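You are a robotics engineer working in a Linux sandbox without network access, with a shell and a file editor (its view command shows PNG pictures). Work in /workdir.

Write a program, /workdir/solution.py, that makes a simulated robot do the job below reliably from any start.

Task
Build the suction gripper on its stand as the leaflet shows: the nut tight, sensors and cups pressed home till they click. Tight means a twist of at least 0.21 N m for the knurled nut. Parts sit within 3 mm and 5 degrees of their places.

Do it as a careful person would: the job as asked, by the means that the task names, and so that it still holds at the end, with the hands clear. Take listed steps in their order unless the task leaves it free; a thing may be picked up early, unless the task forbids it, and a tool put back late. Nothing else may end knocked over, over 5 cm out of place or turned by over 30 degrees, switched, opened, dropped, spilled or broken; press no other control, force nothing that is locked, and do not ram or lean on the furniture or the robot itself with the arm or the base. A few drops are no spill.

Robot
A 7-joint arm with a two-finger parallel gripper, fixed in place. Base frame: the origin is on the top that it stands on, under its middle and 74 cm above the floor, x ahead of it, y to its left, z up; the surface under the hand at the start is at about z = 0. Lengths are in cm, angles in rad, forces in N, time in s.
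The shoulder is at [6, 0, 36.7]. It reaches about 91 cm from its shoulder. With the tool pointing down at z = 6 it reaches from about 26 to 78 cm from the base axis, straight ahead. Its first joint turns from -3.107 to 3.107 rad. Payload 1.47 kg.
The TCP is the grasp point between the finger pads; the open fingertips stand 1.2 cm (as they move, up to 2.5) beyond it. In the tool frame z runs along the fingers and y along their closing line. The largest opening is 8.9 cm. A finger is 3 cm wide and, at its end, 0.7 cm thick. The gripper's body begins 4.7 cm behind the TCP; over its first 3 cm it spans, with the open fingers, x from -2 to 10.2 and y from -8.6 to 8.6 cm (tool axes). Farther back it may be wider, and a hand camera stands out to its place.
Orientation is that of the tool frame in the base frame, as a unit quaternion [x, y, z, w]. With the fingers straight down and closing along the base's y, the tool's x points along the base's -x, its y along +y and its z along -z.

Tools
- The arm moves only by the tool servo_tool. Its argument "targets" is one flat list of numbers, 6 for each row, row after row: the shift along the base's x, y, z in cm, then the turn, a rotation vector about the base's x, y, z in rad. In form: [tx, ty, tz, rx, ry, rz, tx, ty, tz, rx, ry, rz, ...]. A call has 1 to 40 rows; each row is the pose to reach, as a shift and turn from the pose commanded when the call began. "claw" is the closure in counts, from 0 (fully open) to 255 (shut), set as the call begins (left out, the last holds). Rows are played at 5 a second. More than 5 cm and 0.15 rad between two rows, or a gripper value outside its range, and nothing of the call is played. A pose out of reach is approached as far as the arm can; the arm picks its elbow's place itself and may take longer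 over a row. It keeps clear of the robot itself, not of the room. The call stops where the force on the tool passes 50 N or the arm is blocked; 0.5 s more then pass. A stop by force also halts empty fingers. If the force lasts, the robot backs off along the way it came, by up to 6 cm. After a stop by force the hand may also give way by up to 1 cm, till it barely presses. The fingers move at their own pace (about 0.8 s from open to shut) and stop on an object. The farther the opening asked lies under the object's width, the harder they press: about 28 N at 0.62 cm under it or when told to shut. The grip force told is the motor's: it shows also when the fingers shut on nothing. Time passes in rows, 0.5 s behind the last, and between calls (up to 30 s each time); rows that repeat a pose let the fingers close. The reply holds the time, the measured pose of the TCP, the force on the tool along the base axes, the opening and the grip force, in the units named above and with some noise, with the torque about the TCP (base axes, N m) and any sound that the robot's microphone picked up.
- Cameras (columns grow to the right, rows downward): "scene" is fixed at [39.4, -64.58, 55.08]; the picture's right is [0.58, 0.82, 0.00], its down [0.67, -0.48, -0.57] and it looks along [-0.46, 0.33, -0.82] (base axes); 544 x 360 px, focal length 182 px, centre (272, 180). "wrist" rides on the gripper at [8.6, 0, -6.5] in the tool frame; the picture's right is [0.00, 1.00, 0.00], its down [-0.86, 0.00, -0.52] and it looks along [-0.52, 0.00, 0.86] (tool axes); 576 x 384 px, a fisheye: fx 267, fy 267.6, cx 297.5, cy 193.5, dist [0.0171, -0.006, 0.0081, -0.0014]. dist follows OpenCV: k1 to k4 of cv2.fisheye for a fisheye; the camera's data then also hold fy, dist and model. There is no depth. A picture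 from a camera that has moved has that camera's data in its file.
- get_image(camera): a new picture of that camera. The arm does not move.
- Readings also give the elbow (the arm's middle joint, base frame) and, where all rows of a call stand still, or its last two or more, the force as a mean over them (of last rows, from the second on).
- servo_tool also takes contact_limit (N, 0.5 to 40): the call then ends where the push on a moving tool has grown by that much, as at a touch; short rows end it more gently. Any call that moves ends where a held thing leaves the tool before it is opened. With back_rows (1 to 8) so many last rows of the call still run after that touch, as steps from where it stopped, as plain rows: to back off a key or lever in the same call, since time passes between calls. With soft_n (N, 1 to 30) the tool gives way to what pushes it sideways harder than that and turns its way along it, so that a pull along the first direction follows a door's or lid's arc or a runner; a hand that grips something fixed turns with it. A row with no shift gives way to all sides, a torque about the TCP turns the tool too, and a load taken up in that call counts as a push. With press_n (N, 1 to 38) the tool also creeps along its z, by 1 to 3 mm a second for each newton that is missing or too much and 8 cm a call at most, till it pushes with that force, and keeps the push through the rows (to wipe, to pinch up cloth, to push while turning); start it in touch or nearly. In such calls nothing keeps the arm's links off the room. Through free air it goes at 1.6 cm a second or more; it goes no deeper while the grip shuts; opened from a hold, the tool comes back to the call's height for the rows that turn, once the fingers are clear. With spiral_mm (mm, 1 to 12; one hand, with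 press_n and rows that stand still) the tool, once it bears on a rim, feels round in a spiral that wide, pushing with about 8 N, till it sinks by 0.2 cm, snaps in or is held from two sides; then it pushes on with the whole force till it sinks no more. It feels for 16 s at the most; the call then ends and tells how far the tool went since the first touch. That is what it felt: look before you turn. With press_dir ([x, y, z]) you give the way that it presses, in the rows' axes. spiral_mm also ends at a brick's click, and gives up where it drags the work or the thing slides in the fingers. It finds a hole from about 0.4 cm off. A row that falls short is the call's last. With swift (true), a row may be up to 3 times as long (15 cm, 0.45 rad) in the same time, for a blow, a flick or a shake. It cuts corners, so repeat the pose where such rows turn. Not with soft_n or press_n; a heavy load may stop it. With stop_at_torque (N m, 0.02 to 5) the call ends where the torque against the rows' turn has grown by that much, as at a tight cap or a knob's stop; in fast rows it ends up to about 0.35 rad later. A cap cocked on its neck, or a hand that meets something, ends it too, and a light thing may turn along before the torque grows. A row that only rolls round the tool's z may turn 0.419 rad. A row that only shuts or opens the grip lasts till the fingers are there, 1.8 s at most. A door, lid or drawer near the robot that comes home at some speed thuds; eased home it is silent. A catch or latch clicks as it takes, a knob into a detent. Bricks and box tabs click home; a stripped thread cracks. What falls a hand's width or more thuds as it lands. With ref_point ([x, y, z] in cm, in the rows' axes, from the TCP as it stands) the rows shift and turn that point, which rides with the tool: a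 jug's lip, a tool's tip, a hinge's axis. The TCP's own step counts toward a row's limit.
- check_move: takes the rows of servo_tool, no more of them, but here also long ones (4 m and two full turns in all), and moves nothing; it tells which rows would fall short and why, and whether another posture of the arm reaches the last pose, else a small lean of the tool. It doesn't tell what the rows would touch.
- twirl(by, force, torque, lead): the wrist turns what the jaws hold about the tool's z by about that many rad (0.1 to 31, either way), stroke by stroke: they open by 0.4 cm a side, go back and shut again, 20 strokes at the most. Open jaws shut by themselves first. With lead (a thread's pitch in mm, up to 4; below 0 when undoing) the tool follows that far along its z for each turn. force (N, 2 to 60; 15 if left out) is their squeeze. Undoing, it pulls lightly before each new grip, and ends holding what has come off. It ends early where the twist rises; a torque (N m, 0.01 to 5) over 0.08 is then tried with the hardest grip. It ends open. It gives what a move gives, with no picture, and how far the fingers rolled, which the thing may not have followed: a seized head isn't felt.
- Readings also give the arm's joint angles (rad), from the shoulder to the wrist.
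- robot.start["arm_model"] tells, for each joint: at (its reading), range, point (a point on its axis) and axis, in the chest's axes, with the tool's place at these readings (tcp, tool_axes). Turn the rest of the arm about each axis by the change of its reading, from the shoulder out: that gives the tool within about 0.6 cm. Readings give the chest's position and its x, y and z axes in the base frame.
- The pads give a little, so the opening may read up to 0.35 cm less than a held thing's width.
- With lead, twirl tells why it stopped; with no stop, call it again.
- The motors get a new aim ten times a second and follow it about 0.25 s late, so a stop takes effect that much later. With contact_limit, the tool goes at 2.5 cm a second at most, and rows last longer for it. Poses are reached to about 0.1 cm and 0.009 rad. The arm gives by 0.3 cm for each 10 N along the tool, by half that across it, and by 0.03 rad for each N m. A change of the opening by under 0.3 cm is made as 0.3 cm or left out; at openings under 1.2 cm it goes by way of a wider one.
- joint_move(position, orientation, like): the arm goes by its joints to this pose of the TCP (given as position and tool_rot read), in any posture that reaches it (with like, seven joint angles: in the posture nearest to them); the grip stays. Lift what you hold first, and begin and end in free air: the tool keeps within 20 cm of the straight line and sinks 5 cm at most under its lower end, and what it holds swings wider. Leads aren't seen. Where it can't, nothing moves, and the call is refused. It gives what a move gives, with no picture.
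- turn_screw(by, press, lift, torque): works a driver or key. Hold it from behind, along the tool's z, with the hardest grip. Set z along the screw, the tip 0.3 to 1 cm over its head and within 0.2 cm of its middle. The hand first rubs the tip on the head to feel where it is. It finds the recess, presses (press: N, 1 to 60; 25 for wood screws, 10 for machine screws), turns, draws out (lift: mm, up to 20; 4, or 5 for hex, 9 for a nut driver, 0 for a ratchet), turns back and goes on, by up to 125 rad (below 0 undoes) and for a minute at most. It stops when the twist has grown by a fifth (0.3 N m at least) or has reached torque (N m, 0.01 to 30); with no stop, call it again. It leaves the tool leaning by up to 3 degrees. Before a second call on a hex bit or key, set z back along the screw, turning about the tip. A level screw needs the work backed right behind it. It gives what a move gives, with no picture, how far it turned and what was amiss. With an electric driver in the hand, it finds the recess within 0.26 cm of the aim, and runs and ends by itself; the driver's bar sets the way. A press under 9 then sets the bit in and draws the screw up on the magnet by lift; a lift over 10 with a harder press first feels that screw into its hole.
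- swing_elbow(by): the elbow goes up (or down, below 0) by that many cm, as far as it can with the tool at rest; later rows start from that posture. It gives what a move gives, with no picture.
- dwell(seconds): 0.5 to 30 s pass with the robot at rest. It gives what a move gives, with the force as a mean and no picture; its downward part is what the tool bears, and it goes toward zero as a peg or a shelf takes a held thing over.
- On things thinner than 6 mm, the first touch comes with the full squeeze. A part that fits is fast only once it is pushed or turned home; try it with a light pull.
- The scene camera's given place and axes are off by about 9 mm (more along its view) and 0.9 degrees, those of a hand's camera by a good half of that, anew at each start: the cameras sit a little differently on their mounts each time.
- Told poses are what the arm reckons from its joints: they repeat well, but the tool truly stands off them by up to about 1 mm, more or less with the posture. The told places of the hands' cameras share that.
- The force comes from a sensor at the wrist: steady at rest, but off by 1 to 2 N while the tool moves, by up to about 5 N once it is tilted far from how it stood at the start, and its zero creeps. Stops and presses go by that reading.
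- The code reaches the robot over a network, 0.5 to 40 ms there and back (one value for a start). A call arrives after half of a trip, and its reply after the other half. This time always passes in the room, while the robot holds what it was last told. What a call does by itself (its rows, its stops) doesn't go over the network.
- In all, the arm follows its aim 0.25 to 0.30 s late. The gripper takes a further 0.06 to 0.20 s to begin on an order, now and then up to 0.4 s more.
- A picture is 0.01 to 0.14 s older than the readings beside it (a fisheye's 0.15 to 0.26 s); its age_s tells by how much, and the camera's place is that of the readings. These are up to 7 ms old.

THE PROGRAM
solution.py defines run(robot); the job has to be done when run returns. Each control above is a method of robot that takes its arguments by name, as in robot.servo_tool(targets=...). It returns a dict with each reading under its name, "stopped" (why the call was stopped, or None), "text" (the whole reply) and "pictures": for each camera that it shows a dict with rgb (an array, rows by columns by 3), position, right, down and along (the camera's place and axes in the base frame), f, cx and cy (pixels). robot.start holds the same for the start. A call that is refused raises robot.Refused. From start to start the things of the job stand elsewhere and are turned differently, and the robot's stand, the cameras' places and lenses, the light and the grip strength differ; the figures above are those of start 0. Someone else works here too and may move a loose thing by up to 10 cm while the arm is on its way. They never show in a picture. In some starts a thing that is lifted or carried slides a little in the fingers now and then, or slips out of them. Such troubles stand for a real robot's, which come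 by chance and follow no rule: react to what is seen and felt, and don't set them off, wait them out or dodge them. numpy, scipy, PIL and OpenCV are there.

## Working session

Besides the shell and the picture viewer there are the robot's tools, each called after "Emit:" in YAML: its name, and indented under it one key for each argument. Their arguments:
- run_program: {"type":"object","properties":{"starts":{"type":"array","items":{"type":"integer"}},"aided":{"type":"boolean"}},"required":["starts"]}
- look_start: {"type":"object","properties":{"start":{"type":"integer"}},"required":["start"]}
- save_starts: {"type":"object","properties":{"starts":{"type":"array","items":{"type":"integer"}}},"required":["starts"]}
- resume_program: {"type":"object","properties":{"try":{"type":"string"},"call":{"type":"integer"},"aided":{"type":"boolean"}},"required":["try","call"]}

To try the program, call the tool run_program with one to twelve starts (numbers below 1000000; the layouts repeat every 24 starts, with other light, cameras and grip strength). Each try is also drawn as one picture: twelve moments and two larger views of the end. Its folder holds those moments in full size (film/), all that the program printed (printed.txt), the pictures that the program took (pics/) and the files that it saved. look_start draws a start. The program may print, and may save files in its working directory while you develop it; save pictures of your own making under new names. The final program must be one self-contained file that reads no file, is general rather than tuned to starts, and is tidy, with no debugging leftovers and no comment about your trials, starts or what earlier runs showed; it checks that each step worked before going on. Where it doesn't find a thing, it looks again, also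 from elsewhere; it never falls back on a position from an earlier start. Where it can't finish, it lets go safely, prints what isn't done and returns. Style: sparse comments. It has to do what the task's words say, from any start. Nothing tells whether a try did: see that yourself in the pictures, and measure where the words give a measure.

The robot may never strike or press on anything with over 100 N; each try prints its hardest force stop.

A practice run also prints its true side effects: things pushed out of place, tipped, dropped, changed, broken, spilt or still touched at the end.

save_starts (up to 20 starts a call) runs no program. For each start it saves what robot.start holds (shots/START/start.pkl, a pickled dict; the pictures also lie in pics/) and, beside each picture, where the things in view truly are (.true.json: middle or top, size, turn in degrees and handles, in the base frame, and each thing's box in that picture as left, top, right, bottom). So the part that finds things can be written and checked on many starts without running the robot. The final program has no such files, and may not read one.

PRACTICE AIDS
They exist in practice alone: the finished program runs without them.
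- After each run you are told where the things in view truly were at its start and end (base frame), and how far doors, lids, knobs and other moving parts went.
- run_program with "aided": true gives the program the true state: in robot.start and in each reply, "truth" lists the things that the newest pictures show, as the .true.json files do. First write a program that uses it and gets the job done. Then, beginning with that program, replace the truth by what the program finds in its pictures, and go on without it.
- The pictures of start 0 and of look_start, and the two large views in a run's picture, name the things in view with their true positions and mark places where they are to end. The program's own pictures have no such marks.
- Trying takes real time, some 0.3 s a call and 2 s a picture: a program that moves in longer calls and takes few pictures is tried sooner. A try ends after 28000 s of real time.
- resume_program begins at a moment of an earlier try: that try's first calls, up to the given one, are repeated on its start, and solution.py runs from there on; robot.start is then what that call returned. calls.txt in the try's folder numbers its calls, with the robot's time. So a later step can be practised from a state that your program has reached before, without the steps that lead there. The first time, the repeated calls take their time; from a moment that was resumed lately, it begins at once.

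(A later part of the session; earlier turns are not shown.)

```bash
cd /workdir; wc -l src/*; cat src/50_arm.py
```

```text
   254 src/10_geometry.py
   238 src/20_vision.py
   205 src/30_search.py
   215 src/40_world.py
   213 src/50_arm.py
   216 src/60_plan.py
   417 src/70_job.py
    45 src/base.py
    26 src/exp1.py
    41 src/exp2.py
    53 src/exp3.py
     8 src/exp4.py
    62 src/exp5.py
    20 src/exp6.py
    26 src/x_arm.py
    52 src/x_debug.py
  2091 total


# ---------------------------------------------------------------- the arm

SHOULDER = np.array([6, 0, 36.7])
CAMERA = np.array([8.6, 0, -6.5])
OPEN = 8.89
CRUISE = 7.0
HIGH_CRUISE = 16.0


class Mishap(Exception):
    """A step did not go as planned; where is the place to look at first."""

    def __init__(self, text, where=None):
        super().__init__(text)
        self.where = where


def pitched(at, turn, pitch=0.0):
    """The tool pointing down with its camera toward the heading turn, then swung toward that side by pitch."""
    return pose(at, turn * Z) @ pose(turn=-pitch * Y) @ pose(turn=np.pi * X)


def azimuth(point):
    return heading(point[:3] - SHOULDER)


class Chain:
    """The arm's kinematics, with the elbow kept up."""

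    def __init__(self, start):
        model, axes = start['arm_model'], np.array(start['chest axes'])
        chest = from_axes(start['chest position'], axes[0], axes[2])
        self.at, self.range = np.array(model['at']), np.array(model['range'])
        self.points, self.axes = apply(chest, model['point']), unit(np.array(model['axis']) @ chest[:3, :3].T)
        self.home = chest @ from_axes(model['tcp'], model['tool_axes'][0], model['tool_axes'][2])

    def forward(self, q):
        T, points, axes = np.eye(4), [], []
        for point, axis, turn in zip(self.points, self.axes, q - self.at):
            points.append(apply(T, point))
            axes.append(T[:3, :3] @ axis)
            step = pose(turn=turn * axis)
            step[:3, 3] = point - step[:3, :3] @ point
            T = T @ step
        return T @ self.home, np.array(points), np.array(axes)

    def links(self, q):
        """Points along the forearm and the wrist."""
        tool, points, _ = self.forward(q)
        return np.vstack([np.linspace(points[3], points[4], 5), apply(tool, -24 * Z)])

    def inverse(self, goal, seed=None):
        """Joint angles for a pose, or None where it is out of easy reach."""
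        wrist = apply(goal, -24.7 * Z)
        if not 14 < np.linalg.norm(wrist - SHOULDER) < 72:
            return None
        if seed is None:
            a = azimuth(wrist)
            found = [self.inverse(goal, [a, 0.3, 0, 1.9, 0, bend, wrap(a - heading(goal[:3, 0]))]) for bend in (0.9, -0.5)]
            return min((q for q in found if q is not None), key=lambda q: abs(q[4]), default=None)
        q, free = np.array(seed, float), [0, 1, 3, 4, 5, 6]
        for _ in range(25):
            tool, points, axes = self.forward(q)
            error = np.r_[goal[:3, 3] - tool[:3, 3], 30 * cv2.Rodrigues(goal[:3, :3] @ tool[:3, :3].T)[0].ravel()]
            if np.linalg.norm(error) < 0.1:
                q[6] = wrap(q[6])
                inside = (q > self.range[:, 0] + 0.04).all() and (q < self.range[:, 1] - 0.04).all()
                easy = abs(q[6]) < 2.6 and abs(q[4]) < 2.0 and np.linalg.norm(points[4] - SHOULDER) < 63.8
                return q if inside and easy else None
            J = np.vstack([np.cross(axes, tool[:3, 3] - points).T, 30 * axes.T])[:, free]
            step = np.linalg.solve(J.T @ J + 2 * np.eye(6), J.T @ error)
            q[free] += step * min(1, 0.5 / abs(step).max())
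        return None


class Arm:
    """Moves the hand and keeps track of what it holds."""

    def __init__(self, robot, world):
        self.robot, self.world, self.chain = robot, world, Chain(robot.start)
        self.mount, self.gains = np.eye(4), white_balance(robot.start['pictures']['wrist'])
        self.held = self.hold = None
        self.clicks, self.cruise = 0, CRUISE
        self.note(robot.start)

    def note(self, reply):
        self.tool = pose(reply['position'], Rotation.from_quat(reply['tool_rot']).as_rotvec())
        self.width, self.q = reply['width'], np.array(reply['joint angles'])
        self.force, self.stopped = np.array(reply['ft_force']), reply['stopped']
        self.clicks += any(line.startswith('heard') and ('snap' in line or 'click' in line)
                           for line in reply['text'].splitlines())
        debug_reply(self, reply)  # DEBUG
        if self.held:
            self.held.T = self.tool @ self.hold
            if self.width < 0.4 or 'left the tool' in (self.stopped or ''):
                part, self.held = self.held, None
                raise Mishap(f'the {part.kind} slipped out', part.centre)

    def look(self):
        return View(self.robot.get_image(camera='wrist')['pictures']['wrist'], self.tool, self.width, self.mount,
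                    self.gains)

    def shift(self, by, turn=(0, 0, 0), step=3.0, rest=0, **options):
        count = int(np.ceil(max(np.linalg.norm(by) / step, np.linalg.norm(turn) / 0.12, 1)))
        count = min(count, 40 - rest)
        rows = np.outer(np.minimum(np.arange(1, count + rest + 1) / count, 1), np.r_[by, turn])
        self.note(self.robot.servo_tool(targets=rows.ravel().tolist(), **options))

    def line(self, goal, **options):
        self.shift(goal[:3, 3] - self.tool[:3, 3], turn_between(self.tool, goal), **options)

    def off(self, goal):
        return np.linalg.norm(goal[:3, 3] - self.tool[:3, 3]) + 10 * np.linalg.norm(turn_between(self.tool, goal))

    def set_width(self, width):
        self.shift(0 * Z, claw=int(np.clip(round((OPEN - width) / OPEN * 255), 0, 255)))

    def gap(self, tool, q=None, width=None):
        load = self.held and Body(self.held.kind, tool @ self.hold)
        links = () if q is None else self.chain.links(q)
        return self.world.clearance(tool, width or self.width, links, load, [self.held])

    def lowest(self, tool):
        points = hand_shape(round(self.width, 1)).skin
        if self.held:
            points = np.vstack([points, apply(self.hold, self.held.shape.skin)])
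        return apply(tool, points)[:, 2].min()

    def raised(self, tool, q, level):
        """The pose lifted till its lowest point is at a level, and moved toward easy reach where need be."""
        rise = level - self.lowest(tool)
        if rise < 0.2:
            return tool, q
        out = (tool[:3, 3] - SHOULDER) * (1, 1, 0)
        for slide in (0, 3, 6, 10):
            T = shifted(tool, rise * Z + unit(out) * slide * np.sign(45 - np.linalg.norm(out)))
            found = self.chain.inverse(T, q)
            if found is not None:
                return T, found
        return tool, q

    def route(self, goal, q):
        """The lowest clear way: up, across by the joints, and down."""
        routes = []
        for level in (0, 9, 12, 16, 20, 25, 30)[4 * (self.cruise > CRUISE):]:
            (a, qa), (b, qb) = self.raised(self.tool, self.q, level), self.raised(goal, q, level)
            count = int(abs(qb - qa) @ (30, 30, 20, 20, 10, 10, 5)) + 2
            gaps = [self.gap(shifted(T, f * (U - T)[:3, 3])) + 1 for T, U in ((self.tool, a), (goal, b))
                    for f in (0.25, 0.5, 0.75) if T is not U]
            for between in np.linspace(qa, qb, count)[1:-1]:
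                T = self.chain.forward(between)[0]
                gaps.append(min(self.gap(T, between), self.lowest(T) - self.cruise + 2.5))
                if gaps[-1] < 0.3:
                    break
            routes.append((min(gaps, default=2.5), a, b, qb))
            if routes[-1][0] > 1.5:
                break
        best = max(routes, key=lambda r: r[0])
        if best[0] < 0.3:
            raise Mishap('there is no clear way')
        return best[1:]

    def travel(self, goal):
        q = self.chain.inverse(goal)
        if q is None:
            raise Mishap('a place is out of reach')
        a, b, qb = self.route(goal, q)
        if self.off(a) > 0.3:
            self.line(a)
        self.swing(b, qb)
        self.line(goal, rest=2)
        if self.off(goal) > 0.6:
            raise Mishap('the arm did not get there')

    def swing(self, goal, q):
        try:
            self.note(self.robot.joint_move(position=goal[:3, 3].tolist(), like=q.tolist(),
                                            orientation=Rotation.from_matrix(goal[:3, :3]).as_quat().tolist()))
        except self.robot.Refused:
            say('   refused', self.q.round(2), q.round(2))  # DEBUG
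            for between in np.linspace(self.q, q, int(abs(q - self.q).sum() / 0.4) + 2)[1:]:
                self.line(self.chain.forward(between)[0])
                if self.stopped:
                    break
        say('   swing miss', (self.q - q).round(2)) if abs(self.q - q).max() > 0.15 else 0  # DEBUG
        if self.stopped:
            raise Mishap('the arm was stopped on its way')

    def creep(self, goal, limit=4.0, step=0.5, tries=3):
        """Goes straight to a pose till it touches; tells how far short of it the hand ends."""
        for _ in range(tries):
            self.line(goal, step=step, contact_limit=limit)
            if not self.stopped or self.off(goal) < 0.35:
                break
        return np.linalg.norm(goal[:3, 3] - self.tool[:3, 3])

    def look_at(self, point, distance, turn=0.0, pitches=(0.35, 0.0, 0.7)):
        """A list of one picture of a point, from that far and turned about as asked; empty where it can't."""
        ray = np.array([-np.sin(0.35), 0, np.cos(0.35)])
        for back, aside, pitch in itertools.product((0, 5), (0, 0.7, -0.7, 1.4, -1.4, 2.2, -2.2), pitches):
            T = pitched(point, azimuth(point) + turn + aside, pitch) @ pose(-CAMERA - (distance + back) * ray)
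            q = self.chain.inverse(T)
            if q is not None and self.gap(T, q) > 2 and self.lowest(T) > self.cruise:
                try:
                    self.travel(T)
                    return [self.look()]
                except Mishap as trouble:
                    say('   look_at', trouble)  # DEBUG
                    if self.stopped:
                        raise
        return []
```

```bash
cd /workdir; cat src/60_plan.py
```

```text
# ---------------------------------------------------------------- grasps

# Where each part may be held: the point, its width there, how far the fingertips reach past it, and the cost.
GRIPS = {'stem': [((0, 0, 4.4), 0.78, 1.1, 0), ((0, 0, 1.62), 1.56, 0.7, 0.6)],
         'sensor': [((0, 0, 3.0), 1.38, 0.9, 0), ((0, 0, 2.3), 1.38, 0.75, 0.3)],
         'cup': [((0, 0, 1.65), 2.58, 1.4, 0), ((0, 0, 1.2), 2.58, 1.0, 0.3)],
         'nut': [((0, 0, 1.0), 2.72, 0.7, 0), ((0, 0, 0.75), 2.72, 0.7, 0.3)]}
for frame_kind, top, under in (('carrier', 0.7, 0.3), ('guide', 0.6, 0.2)):
    GRIPS[frame_kind] = [((x, y, z), 2.36 if x else 3.58, top - 0.12, bool(x))
                         for x, y in [(0, 0)] + CORNERS for z in (top, under)]
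# The lean and the drop from which each part still settles upright.
STEADY = {'stem': (0, 0.1), 'sensor': (0, 0.15), 'cup': (0.3, 0.4), 'nut': (0.3, 0.4)}

SLIMMEST = {'stem': 0.78, 'sensor': 1.38, 'cup': 1.7, 'nut': 1.52}


@dataclass
class Grasp:
    tool: np.ndarray
    width: float
    point: np.ndarray
    cost: float
    neat: bool = True
    opening: float = 0.0
    way: list = None
    place: np.ndarray = None


def lean_in_hand(tool, part):
    """The angle by which the part's axis leans from the tool's back toward its camera."""
    return np.arctan2(part.axis @ tool[:3, 0], -part.axis @ tool[:3, 2])


def pinched(part, tool, width):
    """The width of all that would come between the pads."""
    P = apply(inv(tool) @ part.T, part.shape.skin)
    between = (abs(P[:, 0]) < 1.65) & (P[:, 2] < tip_depth(width) + 0.1)
    return width if part.kind in FRAMES else max(width, 2 * abs(P[between, 1]).max(initial=0))


def pinches(part):
    """The grips of a part, each with the lines along which the fingers may close, and whether it keeps its pose."""
    level = unit(np.cross(Z, part.axis if 0.1 < tilt(part) < 3.04 else part.centre - SHOULDER))
    turns = np.arange(24) * np.pi / 12
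    across = Rotation.from_rotvec(np.outer(turns, part.axis)).apply(unit(level - (level @ part.axis) * part.axis))
    for point, *grip in GRIPS[part.kind]:
        if part.kind in FRAMES:
            yield point, *grip, [y for y in np.outer((1, -1), part.T[:3, int(point[0] == 0)]) if abs(y[2]) < 0.7], True
        else:
            yield point, *grip, [y for y in across if abs(y[2]) < 0.3], True
    if part.kind not in FRAMES and np.sin(tilt(part)) > 0.3:
        lines, spare = Rotation.from_rotvec(np.outer(turns, Z)).apply(level), max(part.shape.centre[2] - 1.1, 0)
        for z in {0, spare, -spare}:
            yield part.shape.centre + z * Z, SLIMMEST[part.kind], 0.9, 1 + 0.3 * abs(z), lines, False


class Planner:
    def __init__(self, world, chain):
        self.world, self.chain = world, chain

    def grasps(self, part, straight=False):
        """All ways to hold a part, or those along its axis, that keep the fingertips off what it rests on."""
        floor = apply(part.T, part.shape.skin)[:, 2].min()
        for local, width, depth, cost, lines, neat in list(pinches(part))[:1 if straight else None]:
            point = apply(part.T, local)
            for y in lines:
                down = unit(y[2] * y - Z)
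                turns = [] if straight else [t / 10 for t in range(-7, 13) if t or tilt(part) > 0.1]
                downs = [np.cos(t) * down + np.sin(t) * np.cross(y, down) for t in turns]
                for z in downs + [-part.axis] * bool(tilt(part) < 0.7 and neat):
                    x = np.cross(y, z)
                    turned = abs(wrap(heading(x) - azimuth(point)))
                    effort = (cost + 2 * abs(y[2]) + angle(z, -Z) * (1 + 0.7 * abs(np.sin(turned))) + 0.15 * turned
                              + 2 * abs(np.sin(2 * angle(y, part.axis))) * (not neat))
                    lower = (0, 0.3, 0.6, 0.9, 1.2) + (-0.6, -0.9, -1.2) * (part.kind in FRAMES)
                    for aside in lower if abs(x[2]) > 0.15 else (0, 0.45, -0.45, 0.9, -0.9):
                        room = point[2] - floor - 0.12 - (1.52 - aside) * abs(x[2]) - abs(y[2]) * (width / 2 + 1.4)
                        past = min(depth, room / -z[2])
                        if past > (0.4 if straight else 0.27):
                            at = point + np.copysign(1, x[2]) * aside * x + (past - tip_depth(width)) * z
                            hold = min(past / min(depth, 0.8), (1.52 - abs(aside)) / 0.8, 1)
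                            yield Grasp(from_axes(at, x, z), width, point, effort + 2 * (1 - hold) + 0.4 * abs(aside), neat)

    def ways(self, tool, rise):
        """Ways from a pose up to free air: straight, or first out from under something."""
        yield 0, [tool, shifted(tool, rise * Z)]
        if tool[2, 2] > -0.95:
            yield 0.3, [tool] + [shifted(tool, d) for d in (0.4 * Z, -6 * tool[:3, 2], rise * Z - 6 * tool[:3, 2])]
        out = azimuth(tool[:, 3]) + np.pi * (np.linalg.norm((tool[:3, 3] - SHOULDER)[:2]) > 45)
        for length, lift, turn in itertools.product((4, 9), (2.8, 0.8), (0, 0.8, -0.8, 1.6, -1.6, 3.1)):
            side = length * np.array([np.cos(out + turn), np.sin(out + turn), 0])
            yield 0.5, [tool] + [shifted(tool, d) for d in (lift * Z, lift * Z + side, rise * Z + side)]

    def free_way(self, part, tool, opening, width, threaded):
        """A way along which the open hand and the hand with the part both pass, with its cost; or None."""
        world, hold, skin = self.world, inv(tool) @ part.T, apply(part.T, part.shape.skin)

        def open_gap(T):
            grazes = Body('hand', T, hand_shape(round(opening, 1))).gap(skin, 0.15) < 0.15
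            return 0 if grazes else world.clearance(T, opening, skip=[part])

        @lru_cache(None)
        def passing(*at):
            T = shifted(tool, np.array(at) - tool[:3, 3])
            gap = open_gap(T)
            return gap and min(gap, world.clearance(T, width, (), Body(part.kind, T @ hold), [part, *threaded]) + 0.2)

        gap = open_gap(tool)
        q = self.chain.inverse(tool) if gap >= 0.25 else None
        if q is None or world.clearance(tool, width, self.chain.links(q), skip=[part]) < 0.2:
            return None
        for cost, way in self.ways(tool, max(CRUISE + 0.3 - min(skin[:, 2].min(), tool[2, 3] - 2.5), 5)):
            least = gap
            for a, b in zip(way, way[1:]):
                for at in np.linspace(a[:3, 3], b[:3, 3], int(np.linalg.norm((b - a)[:3, 3])) + 2)[1:]:
                    least = min(least, passing(*at)) if least >= 0.25 else 0
            if least >= 0.25 and all(self.chain.inverse(T, q) is not None for T in way[1:]):
                return cost + 2 * max(0.85 - least, 0) + 0.5 * max(abs(q[6]) - 1.8, 0) + 0.4 * abs(q[4]), way
            if threaded:
                break
        return None

    def cheapest(self, part, options):
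        """The best of some costed grasps, each with the pitch at which to set the part down (None to keep it)."""
        best, places, feasible, skin = None, {}, 0, apply(part.T, part.shape.skin)
        threaded = [b for b in self.world.things if b is not part and b.kind != 'holder'
                    and min(b.gap(skin), part.gap(apply(b.T, b.shape.skin))) < -0.25]
        for cost, grasp, pitch in sorted(options, key=lambda option: option[0]):
            if best and (cost > best.cost - 0.05 or feasible > 40):
                break
            width = pinched(part, grasp.tool, grasp.width)
            cost += 1.5 * (width > grasp.width + 0.1)
            for more, slack in ((0, 1.5), (0.5, 0.8)):
                found = width + slack < OPEN and self.free_way(part, grasp.tool, width + slack, grasp.width, threaded)
                if found and (not best or cost + more + found[0] < best.cost):
                    place = None if pitch is None else self.place(part, grasp, pitch, places)
                    if pitch is None or place is not None:
                        best = replace(grasp, cost=cost + more + found[0], opening=width + slack, way=found[1], place=place)
                if found:
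                    feasible += 1
                    break
        return best

    def set_down(self, part, hold, width, at, turn, pitch):
        """The tool's pose that brings a held part's middle over a point of the table, and the part's drop from it."""
        tool = pitched(0 * Z, turn, pitch)
        low = apply(tool @ hold, part.shape.skin)[:, 2].min()
        skin = hand_shape(round(width, 1)).skin
        drop = max(0, low - (apply(tool, skin)[:, 2] - np.where(skin[:, 2] > -3, 0.12, 0.8)).min())
        return shifted(tool, at - (*apply(tool @ hold, part.shape.centre)[:2], low - drop)), drop

    def place(self, part, grasp, pitch, cache):
        """Where in the open to set a part down, so that the hand gets away and can go on with it later."""
        hold, tool = inv(grasp.tool) @ part.T, pitched(0 * Z, 0, pitch)
        hand, skin = Body('hand', tool, hand_shape(round(grasp.width + 1.4, 1))), apply(tool @ hold, part.shape.skin)
        if min(hand.gap(skin - z * Z) for z in range(8)) < 0.1:
            return None
        if 'spots' not in cache:
            cache['spots'] = self.world.free_spots(part)
        for at, turn in itertools.product(cache['spots'], (0, 0.6, -0.6, 1.57, -1.57)):
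            tool = self.set_down(part, hold, grasp.width, at, azimuth(at) + turn, pitch)[0]
            q, laid = self.chain.inverse(tool), Body(part.kind, tool @ hold)
            if (q is None or self.chain.inverse(shifted(tool, 7.5 * Z), q) is None
                    or self.world.clearance(tool, grasp.width + 1.5, self.chain.links(q), laid, [part]) < 0.45):
                continue
            key = (*at, round(heading(laid.axis) / 0.3))
            if 1 < tilt(laid) < 2.1 and key not in cache:
                was, part.T = part.T, settled(laid)
                cache[key], part.T = self.aside(part, True), was
            if cache.get(key, True):
                return tool
        return None

    def direct(self, part):
        """A grasp along the part's axis, from which it can be mounted."""
        return self.cheapest(part, [(g.cost, g, None) for g in self.grasps(part, True)])

    def aside(self, part, upright_only=False):
        """A grasp and a place that bring the part into the open, and as near to upright as one move can."""
        grasps, now = list(self.grasps(part)), tilt(part)
        steady, fall = STEADY.get(part.kind, (0, 0.25))
        on_side = ((np.pi / 2,), 0.1) if part.kind in FRAMES else ((1.6, 1.8), 0.9)
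        aims = [({0, steady}, fall)] + [on_side] * bool(now > 2.2) + [((now,), 0.4)] * bool(now > 0.3)
        for leans, most in aims[:1 if upright_only else None]:
            options = []
            for g, lean in itertools.product(grasps, {s * lean for lean in leans for s in (1, -1)}):
                pitch = wrap(lean_in_hand(g.tool, part) + lean) if g.neat else np.arcsin(g.tool[2, 0])
                if -0.95 < pitch < 1.25 and (g.neat or lean == now):
                    drop = self.set_down(part, inv(g.tool) @ part.T, g.width, 0 * Z, 0, pitch)[1]
                    if drop < most:
                        options.append((g.cost + max(0.7 * pitch, -pitch) + 3 * drop + 4 * abs(lean), g, pitch))
            best = self.cheapest(part, options)
            if best:
                return best
        return None

    def over(self, part, hold, seat):
        """The tool's pose with the held part in its seat."""
        if part.kind in FRAMES:
            turns = (0, np.pi)
        else:
            seat = pose(seat[:3, 3])
            now = heading((seat @ inv(hold))[:3, 0])
            turns = heading(self.world.stand.T[:3, 0]) - now + np.array([0, 0.5, -0.5, 1.1, -1.1, 1.57, -1.57, 2.2, -2.2, 3.14])
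        options = []
        for turn in turns:
            tool = seat @ pose(turn=turn * Z) @ inv(hold)
            q = self.chain.inverse(tool)
            if q is not None:
                gap = self.world.clearance(shifted(tool, 0.5 * Z), GRIPS[part.kind][0][1] + 1.2, self.chain.links(q))
                options.append((0.1 * len(options) + max(abs(q[6]) - 1.5, 0) + 3 * max(0.5 - gap, 0), tool))
        if not options:
            raise Mishap(f'the seat of the {part.kind} is out of reach')
        return min(options, key=lambda option: option[0])[1]
```

```bash
cd /workdir; cat src/70_job.py
```

```text
# ---------------------------------------------------------------- the job

# The steps of the leaflet: the part, what it goes on, and its seat there.
STEPS = ([('carrier', 'stand', (0, 0, BLOCK_TOP))] + [('stem', 'carrier', (x, y, 0.07)) for x, y in CORNERS]
         + [('guide', 'carrier', (0, 0, 2.4)), ('nut', 'guide', (0, 0, 0.8))]
         + [('sensor', 'guide', (x, y, -0.17)) for x, y in GROMMETS]
         + [('cup', 'guide', (x, y, 3.2)) for x, y in CORNERS])
# How far above its seat a part can first touch, and how far above it it may rest once it is in its hole.
ENTRY = {'carrier': (4.55, 0.3), 'stem': (0.93, 0.35), 'guide': (4.0, 0.3), 'nut': (1.35, 1.0), 'sensor': (1.2, 0.6),
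         'cup': (0.78, 0.4)}
# Where to look, in the stand's axes, from how far, and how the camera is turned.
SURVEY = [(0, 0, 24, 1.5), (-14, 9, 32, 1.0), (-36, 2, 32, 0), (-18, -10, 32, -0.7), (0, -2, 24, -1.5),
          (13, -16, 32, -0.7), (33, -14, 32, 0), (33, 9, 32, 0), (13, 8, 30, 0.7)]
NUT_TORQUE = 0.3
THREAD_MM = 1.25
MOST_PUSH = 30


class Builder:
    def __init__(self, robot):
        self.robot, self.world = robot, World()
        self.arm = Arm(robot, self.world)
        self.planner = Planner(self.world, self.arm.chain)
        self.searches, self.imprint, self.released = 0, None, None

    @property
    def to_do(self):
        return [step for step in STEPS if step not in self.world.mounted]

    def seat(self, step):
        """The body that a step's part goes on, and the part's pose there; None while that body is not mounted."""
        base = next((b for b in (self.world.stand, *self.world.mounted.values()) if b.kind == step[1]), None)
        return base and (base, base.T @ pose(step[2]))

    def build(self):
        self.persist(self.find_place)
        self.persist(self.clear_stand)
        for _ in range(2 * len(STEPS)):
            if self.to_do:
                self.persist(lambda: self.mount(self.to_do[0]))

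    def persist(self, action):
        """Repeats an action till it tells that it is through, and sorts things out after each mishap."""
        trouble, mishaps = None, 0
        for _ in range(24):
            try:
                if trouble:
                    self.recover(trouble.where)
                    trouble = None
                if action():
                    return
            except Mishap as mishap:
                trouble, mishaps = mishap, mishaps + 1
                if mishaps > 9:
                    break
                print(f'{mishap}; trying again')
        raise trouble or Mishap('no part could be brought into reach')

    # ------------------------------------------------------------ looking

    def find_place(self):
        arm, world = self.arm, self.world
        views = [arm.look()]
        below = SHOULDER * (1, 1, 0) + 38 * unit((arm.tool[:3, 3] - SHOULDER) * (1, 1, 0))
        for turn in (0, 1.5, -1.5, 0):
            stand = find_stand(views)
            if stand and merit(stand) > 0.35:
                world.stand = stand
                views += arm.look_at(stand.T[:3, 3], 44)
                stand = find_stand(views)
                if stand and merit(stand) > 0.25 and find_leaflet(stand.T, views).score > 0.4:
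                    break
            views += arm.look_at(below, 46, turn)
        else:
            world.stand = None
            raise Mishap('the stand was not found')
        world.stand, world.holder, world.loose = stand, None, []
        world.find_bounds(views)
        views += self.survey()
        arm.mount = calibrate([stand], views, world.things, arm.mount)
        world.find_bounds(views)
        world.find_frames(views)
        arm.mount = calibrate([b for b in world.things if b.kind in ('stand', *FRAMES)], views, world.things, arm.mount)
        world.find_small(views)
        debug_world(self, views)  # DEBUG
        if any(map(world.lacking, COUNTS)):
            self.search()
        return True

    def survey(self, turned=0.0):
        return [view for x, y, distance, turn in SURVEY
                for view in self.arm.look_at(apply(self.world.stand.T, (x, y, 0)), distance, wrap(turn + turned))]

    def look_round(self, point, distance, count=3):
        turns = np.linspace(-1.3, 1.3, count) + 0.3 * np.sin(self.searches)
        return [view for turn in turns for view in self.arm.look_at(point, distance, turn, (0, 0.7, 0.35))]

    def search(self, where=None):
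        """Looks near a place, then all over the table and round the stand, till no part is lacking."""
        world, views = self.world, []
        self.searches += 1
        for stage in ('near', 'table', 'stand')[where is None:]:
            self.mind_frames()
            if stage == 'near':
                views += self.look_round(where * (1, 1, 0), 28)
            elif stage == 'table':
                views += self.survey((0.6, -0.6, 1.2)[self.searches % 3])
                world.find_bounds(views)
            else:
                for k, at in enumerate(ring(8, 2, 5)):
                    views += self.arm.look_at(apply(world.stand.T, at), 22, wrap(1.26 * k + self.searches) / 2, (0.7, 0.35))
            world.update(views, [(step[0], self.seat(step)[1]) for step in self.to_do if self.seat(step)])
            if not any(map(world.lacking, COUNTS)):
                break
        self.mind_frames()
        debug_world(self, views)  # DEBUG

    def mind_frames(self):
        """Keeps the hand high while a frame may stand up somewhere unseen."""
        self.arm.cruise = HIGH_CRUISE if any(map(self.world.lacking, FRAMES)) else CRUISE

    def refind(self, part):
        """Fixes a part's place from close by, and checks that its neighbours have stayed."""
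        world, views = self.world, [self.arm.look()]
        for other in world.loose + [world.holder] * bool(world.holder):
            if other is not part and np.linalg.norm(other.centre - part.centre) < 18 and world.has_left(other, views):
                raise Mishap(f'a {other.kind} has moved', other.centre)
        if not world.confirms(part, views):
            say(f'   doubt@{self.robot.n} {part.score:.2f} {part.seen}')  # DEBUG
            views += self.look_round(part.centre, 22, 2)
            if not world.confirms(part, views, True):
                world.loose.remove(part)
                world.ghosts.append(part)
                raise Mishap(f'the {part.kind} is not where it was', part.centre)

    def learn_hold(self):
        """Notes how a small part looks in the fingers while it still rests where it was."""
        arm, part, view = self.arm, self.arm.held, self.arm.look()
        level = from_axes(0 * Z, np.cross(arm.tool[:3, 1], Z), Z)[:3, :3]
        was = part.T  # DEBUG
        fit(part, [view], self.world.things, (0.1, 0.1, 0.02, 0.002, 0.005, 0), (4, 3, 2, 2), level)
        say(f'   learn@{self.robot.n} {(inv(arm.tool) @ part.T - inv(arm.tool) @ was)[:3, 3].round(2)} {part.score:.2f} {part.seen}', truly(self.robot.truth, part))  # DEBUG
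        arm.hold = inv(arm.tool) @ part.T
        if part.seen * part.score > 6:
            self.imprint = Match(view, part, self.world.things)
            self.imprint.search(3)

    def check_hold(self, view):
        """Finds how the part sits in the fingers, where it may have slid down or been pushed up."""
        arm, part = self.arm, self.arm.held
        spread = (0.2, 0.05, 0.2, 0.005, 0.06, 0.02) if part.kind in FRAMES else (0.06, 0.03, 0.08, 0.002, 0.015, 0)
        firm, *slid = (fit(Body(part.kind, shifted(part.T, -drop * Z)), [view], self.world.things, spread, (4, 3, 2, 2),
                           arm.tool[:3, :3], apply(arm.tool, 1.8 * Z), self.imprint)
                       for drop in (0, 0.25, 0.5, 0.75, 1, -0.25, -0.5))
        slid = max(slid, key=merit)
        best = slid if merit(slid) > max(merit(firm) + 0.15, 0.45) else firm
        debug_hold(self, firm, slid, best)  # DEBUG
        part.T, arm.hold = best.T, inv(arm.tool) @ best.T

    # ------------------------------------------------------------ handling

    def take(self, part, plan):
        """Grips and lifts a part by the grasp that plan gives; returns that grasp, or None where there is none."""
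        arm = self.arm
        for _ in range(3):
            grasp = plan(part)
            if grasp is None:
                return None
            say(f' take {part.kind} {fmt(part.T)} by {fmt(grasp.tool)} open {grasp.opening:.1f} cost {grasp.cost:.2f} legs {len(grasp.way)}', grasp.place is not None and fmt(grasp.place))  # DEBUG
            arm.set_width(grasp.opening)
            arm.travel(grasp.way[-1])
            before = part.T
            self.refind(part)
            change = part.T @ inv(before)
            debug_part(self, part, 'seen')  # DEBUG
            if np.linalg.norm(apply(change, grasp.point) - grasp.point) < 0.4 and np.trace(change[:3, :3]) > 2.98:
                break
        else:
            raise Mishap(f'the {part.kind} does not lie still', part.centre)
        way = [change @ T for T in grasp.way]
        if arm.off(grasp.way[-1]) > 1:
            arm.travel(way[-1])
        for k in range(len(way) - 2, -1, -1):
            if arm.creep(way[k], 5, tries=2) > 0.3:
                self.back_out(way[k + 1:])
                raise Mishap(f'the way to the {part.kind} is blocked', part.centre)
        arm.line(way[0], rest=1)
        arm.set_width(0)
        if not 0.6 * grasp.width < arm.width < pinched(part, arm.tool, grasp.width) + 0.3:
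            say('   width', arm.width)  # DEBUG
            arm.set_width(grasp.opening)
            self.back_out(way[1:])
            raise Mishap(f'the grip on the {part.kind} failed', part.centre)
        point = apply(inv(arm.tool) @ change, grasp.point)
        arm.held, arm.hold = part, pose(-point[1] * Y) @ inv(arm.tool) @ part.T
        part.T = arm.tool @ arm.hold
        self.world.loose.remove(part)
        say('   width', arm.width, 'point', point.round(2))  # DEBUG
        self.imprint = None
        if part.kind not in FRAMES:
            self.learn_hold()
        self.back_out(way[1:])
        return grasp

    def back_out(self, way):
        for T in way:
            self.arm.line(T, step=1.5)

    def let_go(self):
        arm = self.arm
        part, arm.held = arm.held, None
        arm.set_width(min(max(arm.width, pinched(part, arm.tool, arm.width)) + 1.4, OPEN))

    def rise(self, least=0.0):
        arm = self.arm
        arm.shift(max(least, arm.cruise + 0.3 - arm.lowest(arm.tool)) * Z, step=1.5, rest=2)

    def put_down(self, place):
        """Sets the held part on the table, with the tool about at place."""
        arm, world, part = self.arm, self.world, self.arm.held
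        arm.travel(shifted(place, (CRUISE + 0.3) * Z))
        view, planned = arm.look(), lean_in_hand(arm.tool, part)
        at = apply(place @ arm.hold, part.shape.centre) * (1, 1, 0)
        self.check_hold(view)
        if not world.is_bare(at, view, part):
            raise Mishap('the place on the table is taken')
        pitch = np.arcsin(place[2, 0]) + np.clip(wrap(lean_in_hand(arm.tool, part) - planned), -0.15, 0.15)
        place = self.planner.set_down(part, arm.hold, arm.width, at, heading(place[:3, 0]), pitch)[0]
        arm.line(shifted(place, 1.2 * Z))
        arm.creep(shifted(place, -0.4 * Z), 3, 0.2, 2)
        say(f'   put down short {arm.tool[2, 3] - place[2, 3]:.2f}')  # DEBUG
        self.let_go()
        part.T = settled(part)
        self.rise(apply(part.T, part.shape.skin)[:, 2].max() + 2 - arm.lowest(arm.tool))
        world.loose.append(part)
        self.refind(part)
        debug_part(self, part, 'put')  # DEBUG

    def move_aside(self, part):
        grasp = self.take(part, self.planner.aside)
        if grasp:
            self.put_down(grasp.place)
        return bool(grasp)

    def put_back(self):
        """Sets whatever the hand holds down in the open."""
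        arm, part = self.arm, self.arm.held
        lean = lean_in_hand(arm.tool, part)
        for pitch in (lean, lean - np.pi / 2, lean + np.pi / 2, 0):
            place = self.planner.place(part, Grasp(arm.tool, arm.width, None, 0), wrap(pitch), {})
            if place is not None and -0.95 < wrap(pitch) < 1.25:
                return self.put_down(place)
        raise Mishap(f'there is no room for the {part.kind}')

    def recover(self, where):
        self.rise(2)
        if self.arm.held:
            self.put_back()
        elif self.world.table is not None:
            self.arm.set_width(OPEN)
            self.search(where)

    def clear_stand(self):
        """Moves one of the parts away that the growing gripper would shut in; tells whether none is left."""
        world, frames, built = self.world, {'stand': self.world.stand.T}, []
        for kind, base, seat in STEPS:
            built.append(Body(kind, frames[base] @ pose(seat)))
            frames[kind] = built[-1].T
        for part in sorted((b for b in world.loose if b.kind != 'carrier'), key=lambda b: -b.centre[2]):
            gap = min(b.gap(apply(part.T, part.shape.skin), 11) for b in built)
            world.planned = built
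            shut_in = gap < 1 or (gap < 11 and not self.planner.direct(part))
            world.planned = []
            if shut_in and self.move_aside(part):
                return False
        return True

    # ------------------------------------------------------------ mounting

    def mount(self, step):
        """Mounts a step's part, or else brings one nearer to a grasp; tells whether it is mounted."""
        world, kind = self.world, step[0]
        base, seat = self.seat(step)
        parts = sorted((b for b in world.loose if b.kind == kind), key=lambda b: np.linalg.norm((b.T - seat)[:3, 3]))
        if not parts:
            raise Mishap(f'no {kind} was found')
        done = self.released == step or kind in ('stem', 'guide')
        if done and np.linalg.norm((parts[0].T - seat)[:3, 3]) < 0.3 and tilt(parts[0]) < 0.1:
            world.loose.remove(parts[0])
            world.mounted[step] = parts[0]
            return True
        for part in parts:
            if self.take(part, self.planner.direct):
                self.insert(part, base, pose(step[2]))
                self.released = step
                self.confirm(part)
                world.mounted[step] = part
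                return True
        neighbours = [b for b in world.loose
                      if b.kind != kind and any(np.linalg.norm(b.centre - p.centre) < 12 for p in parts)]
        if not any(self.move_aside(b) for b in parts + neighbours):
            world.ghosts += parts
            world.loose = [b for b in world.loose if b not in parts]
            raise Mishap(f'no {kind} can be gripped', parts[0].centre)
        return False

    def insert(self, part, base, seat):
        arm, world = self.arm, self.world
        entry, inside = ENTRY[part.kind]
        for _ in range(3):
            arm.travel(shifted(self.planner.over(part, arm.hold, base.T @ seat), (entry + 1.6) * Z))
            view = arm.look()
            self.check_hold(view)
            was = base.T  # DEBUG
            fit(base, [view], world.things + [part], (0.15, 0.15, 0.04, 0, 0, 0.012), (4, 3, 2, 2))
            say(f'   base moved {(base.T - was)[:3, 3].round(2)} {np.degrees(turn_between(was, base.T)[2]):.2f} score {base.score:.2f} {base.seen}')  # DEBUG
            goal = self.planner.over(part, arm.hold, base.T @ seat)
            arm.line(shifted(goal, (entry + 0.7) * Z), rest=2)
            arm.line(shifted(goal, (entry + 0.6) * Z), rest=1)
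            clicks = arm.clicks
            went_in = self.sink(goal, inside)
            if went_in and (part.kind not in ('sensor', 'cup') or self.press(clicks)):
                break
            arm.shift((goal[2, 3] + entry + 1.6 - arm.tool[2, 3]) * Z, step=0.5)
            if went_in:
                raise Mishap(f'the {part.kind} does not click')
        else:
            raise Mishap(f'the {part.kind} does not go in')
        self.let_go()
        if part.kind == 'nut':
            self.tighten(part, apply(base.T, seat[:3, 3])[2])
        self.rise(5)
        part.T = pose(apply(base.T, seat[:3, 3]), heading(base.T[:3, 0]) * Z)

    def sink(self, goal, inside):
        """Lowers the part into its hole, feeling for it where it lands on the rim."""
        arm = self.arm
        for k in range(4):
            arm.creep(shifted(arm.tool, (goal[2, 3] - 0.3 - arm.tool[2, 3]) * Z), 4, 0.25)
            short = arm.tool[2, 3] - goal[2, 3]
            say(f'   sink short {short:.2f} off {(arm.tool - goal)[:2, 3].round(2)}')  # DEBUG
            if short < inside or k == 3:
                break
            arm.shift(0 * Z, rest=2, press_n=8, spiral_mm=3.5, press_dir=[0, 0, -1])
            if arm.tool[2, 3] - goal[2, 3] > short - 0.25:
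                break
        return arm.tool[2, 3] - goal[2, 3] < inside

    def press(self, clicks):
        """Pushes harder step by step till the part clicks."""
        arm = self.arm
        zero = min(arm.force[2], 2)
        for _ in range(16):
            if arm.clicks > clicks or arm.force[2] - zero > MOST_PUSH:
                break
            arm.shift(-(0.25 if arm.force[2] - zero < 15 else 0.15) * Z, rest=1)
        say('   press', arm.clicks > clicks, arm.force, arm.tool[2, 3])  # DEBUG
        arm.shift(max(arm.force[2] - zero - 3, 0) * 0.04 * Z, rest=1)
        return arm.clicks > clicks

    def tighten(self, nut, seat_level):
        """Turns the nut down till the twist has stopped the wrist twice."""
        arm, stops = self.arm, 0
        tips = 0.35 + tip_depth(2.7)
        arm.line(pitched(nut.T[:3, 3] + tips * Z, heading(arm.tool[:3, 0])), step=0.5, rest=1)
        for _ in range(8):
            if arm.tool[2, 3] < seat_level + tips - 0.15:
                arm.shift((seat_level + tips + 0.3 - arm.tool[2, 3]) * Z, rest=1)
            arm.note(self.robot.twirl(by=2 if stops else 20, lead=THREAD_MM, torque=NUT_TORQUE))
            stops = stops + 1 if 'torque' in (arm.stopped or '') else 0
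            if stops == 2:
                say(f'   tight at {arm.tool[2, 3] - seat_level - tips:.2f}')  # DEBUG
                return
        raise Mishap('the nut does not get tight', nut.centre)

    def confirm(self, part):
        """Checks by eye, from up to three sides, that a part sits in its seat."""
        arm, seat, views = self.arm, part.T, []
        for turn in (None, 1.2, -1.2):
            views += [arm.look()] if turn is None else arm.look_at(part.centre, 19, turn, (0, 0.35))
            part.T = seat
            fit(part, views, self.world.things, (0.15, 0.15, 0.03, 0, 0, 0.01 * (part.kind in FRAMES)), (4, 3, 2, 2))
            say(f'   confirm {part.kind} {(part.T - seat)[:3, 3].round(2)} score {part.score:.2f} {part.seen}')  # DEBUG
            debug_part(self, part, 'mounted')  # DEBUG
            if merit(part) > PLAIN[part.kind] and np.linalg.norm((part.T - seat)[:3, 3]) < 0.28:
                return
        raise Mishap(f'the {part.kind} is not in its seat', part.centre)

    def finish(self):
        """Leaves the hand empty and clear of everything."""
        arm = self.arm
        try:
            if arm.held:
                self.rise(2)
                self.put_back()
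        except Mishap as mishap:
            print(mishap)
        if arm.held:
            depth, arm.held = arm.lowest(arm.tool), None
            arm.creep(shifted(arm.tool, -depth * Z))
            arm.set_width(arm.width + 1.5)
        arm.shift(max(24 - arm.lowest(arm.tool), 0) * Z)


def run(robot):
    robot = Spy(robot)  # DEBUG
    builder = Builder(robot)
    try:
        builder.build()
    except Mishap as mishap:
        print(f'Giving up: {mishap}.')
    builder.finish()
    left = ', '.join(kind for kind, _, _ in builder.to_do)
    print(f'Not mounted: {left}.' if left else 'The gripper is built.')
    debug_end(builder)  # DEBUG
```

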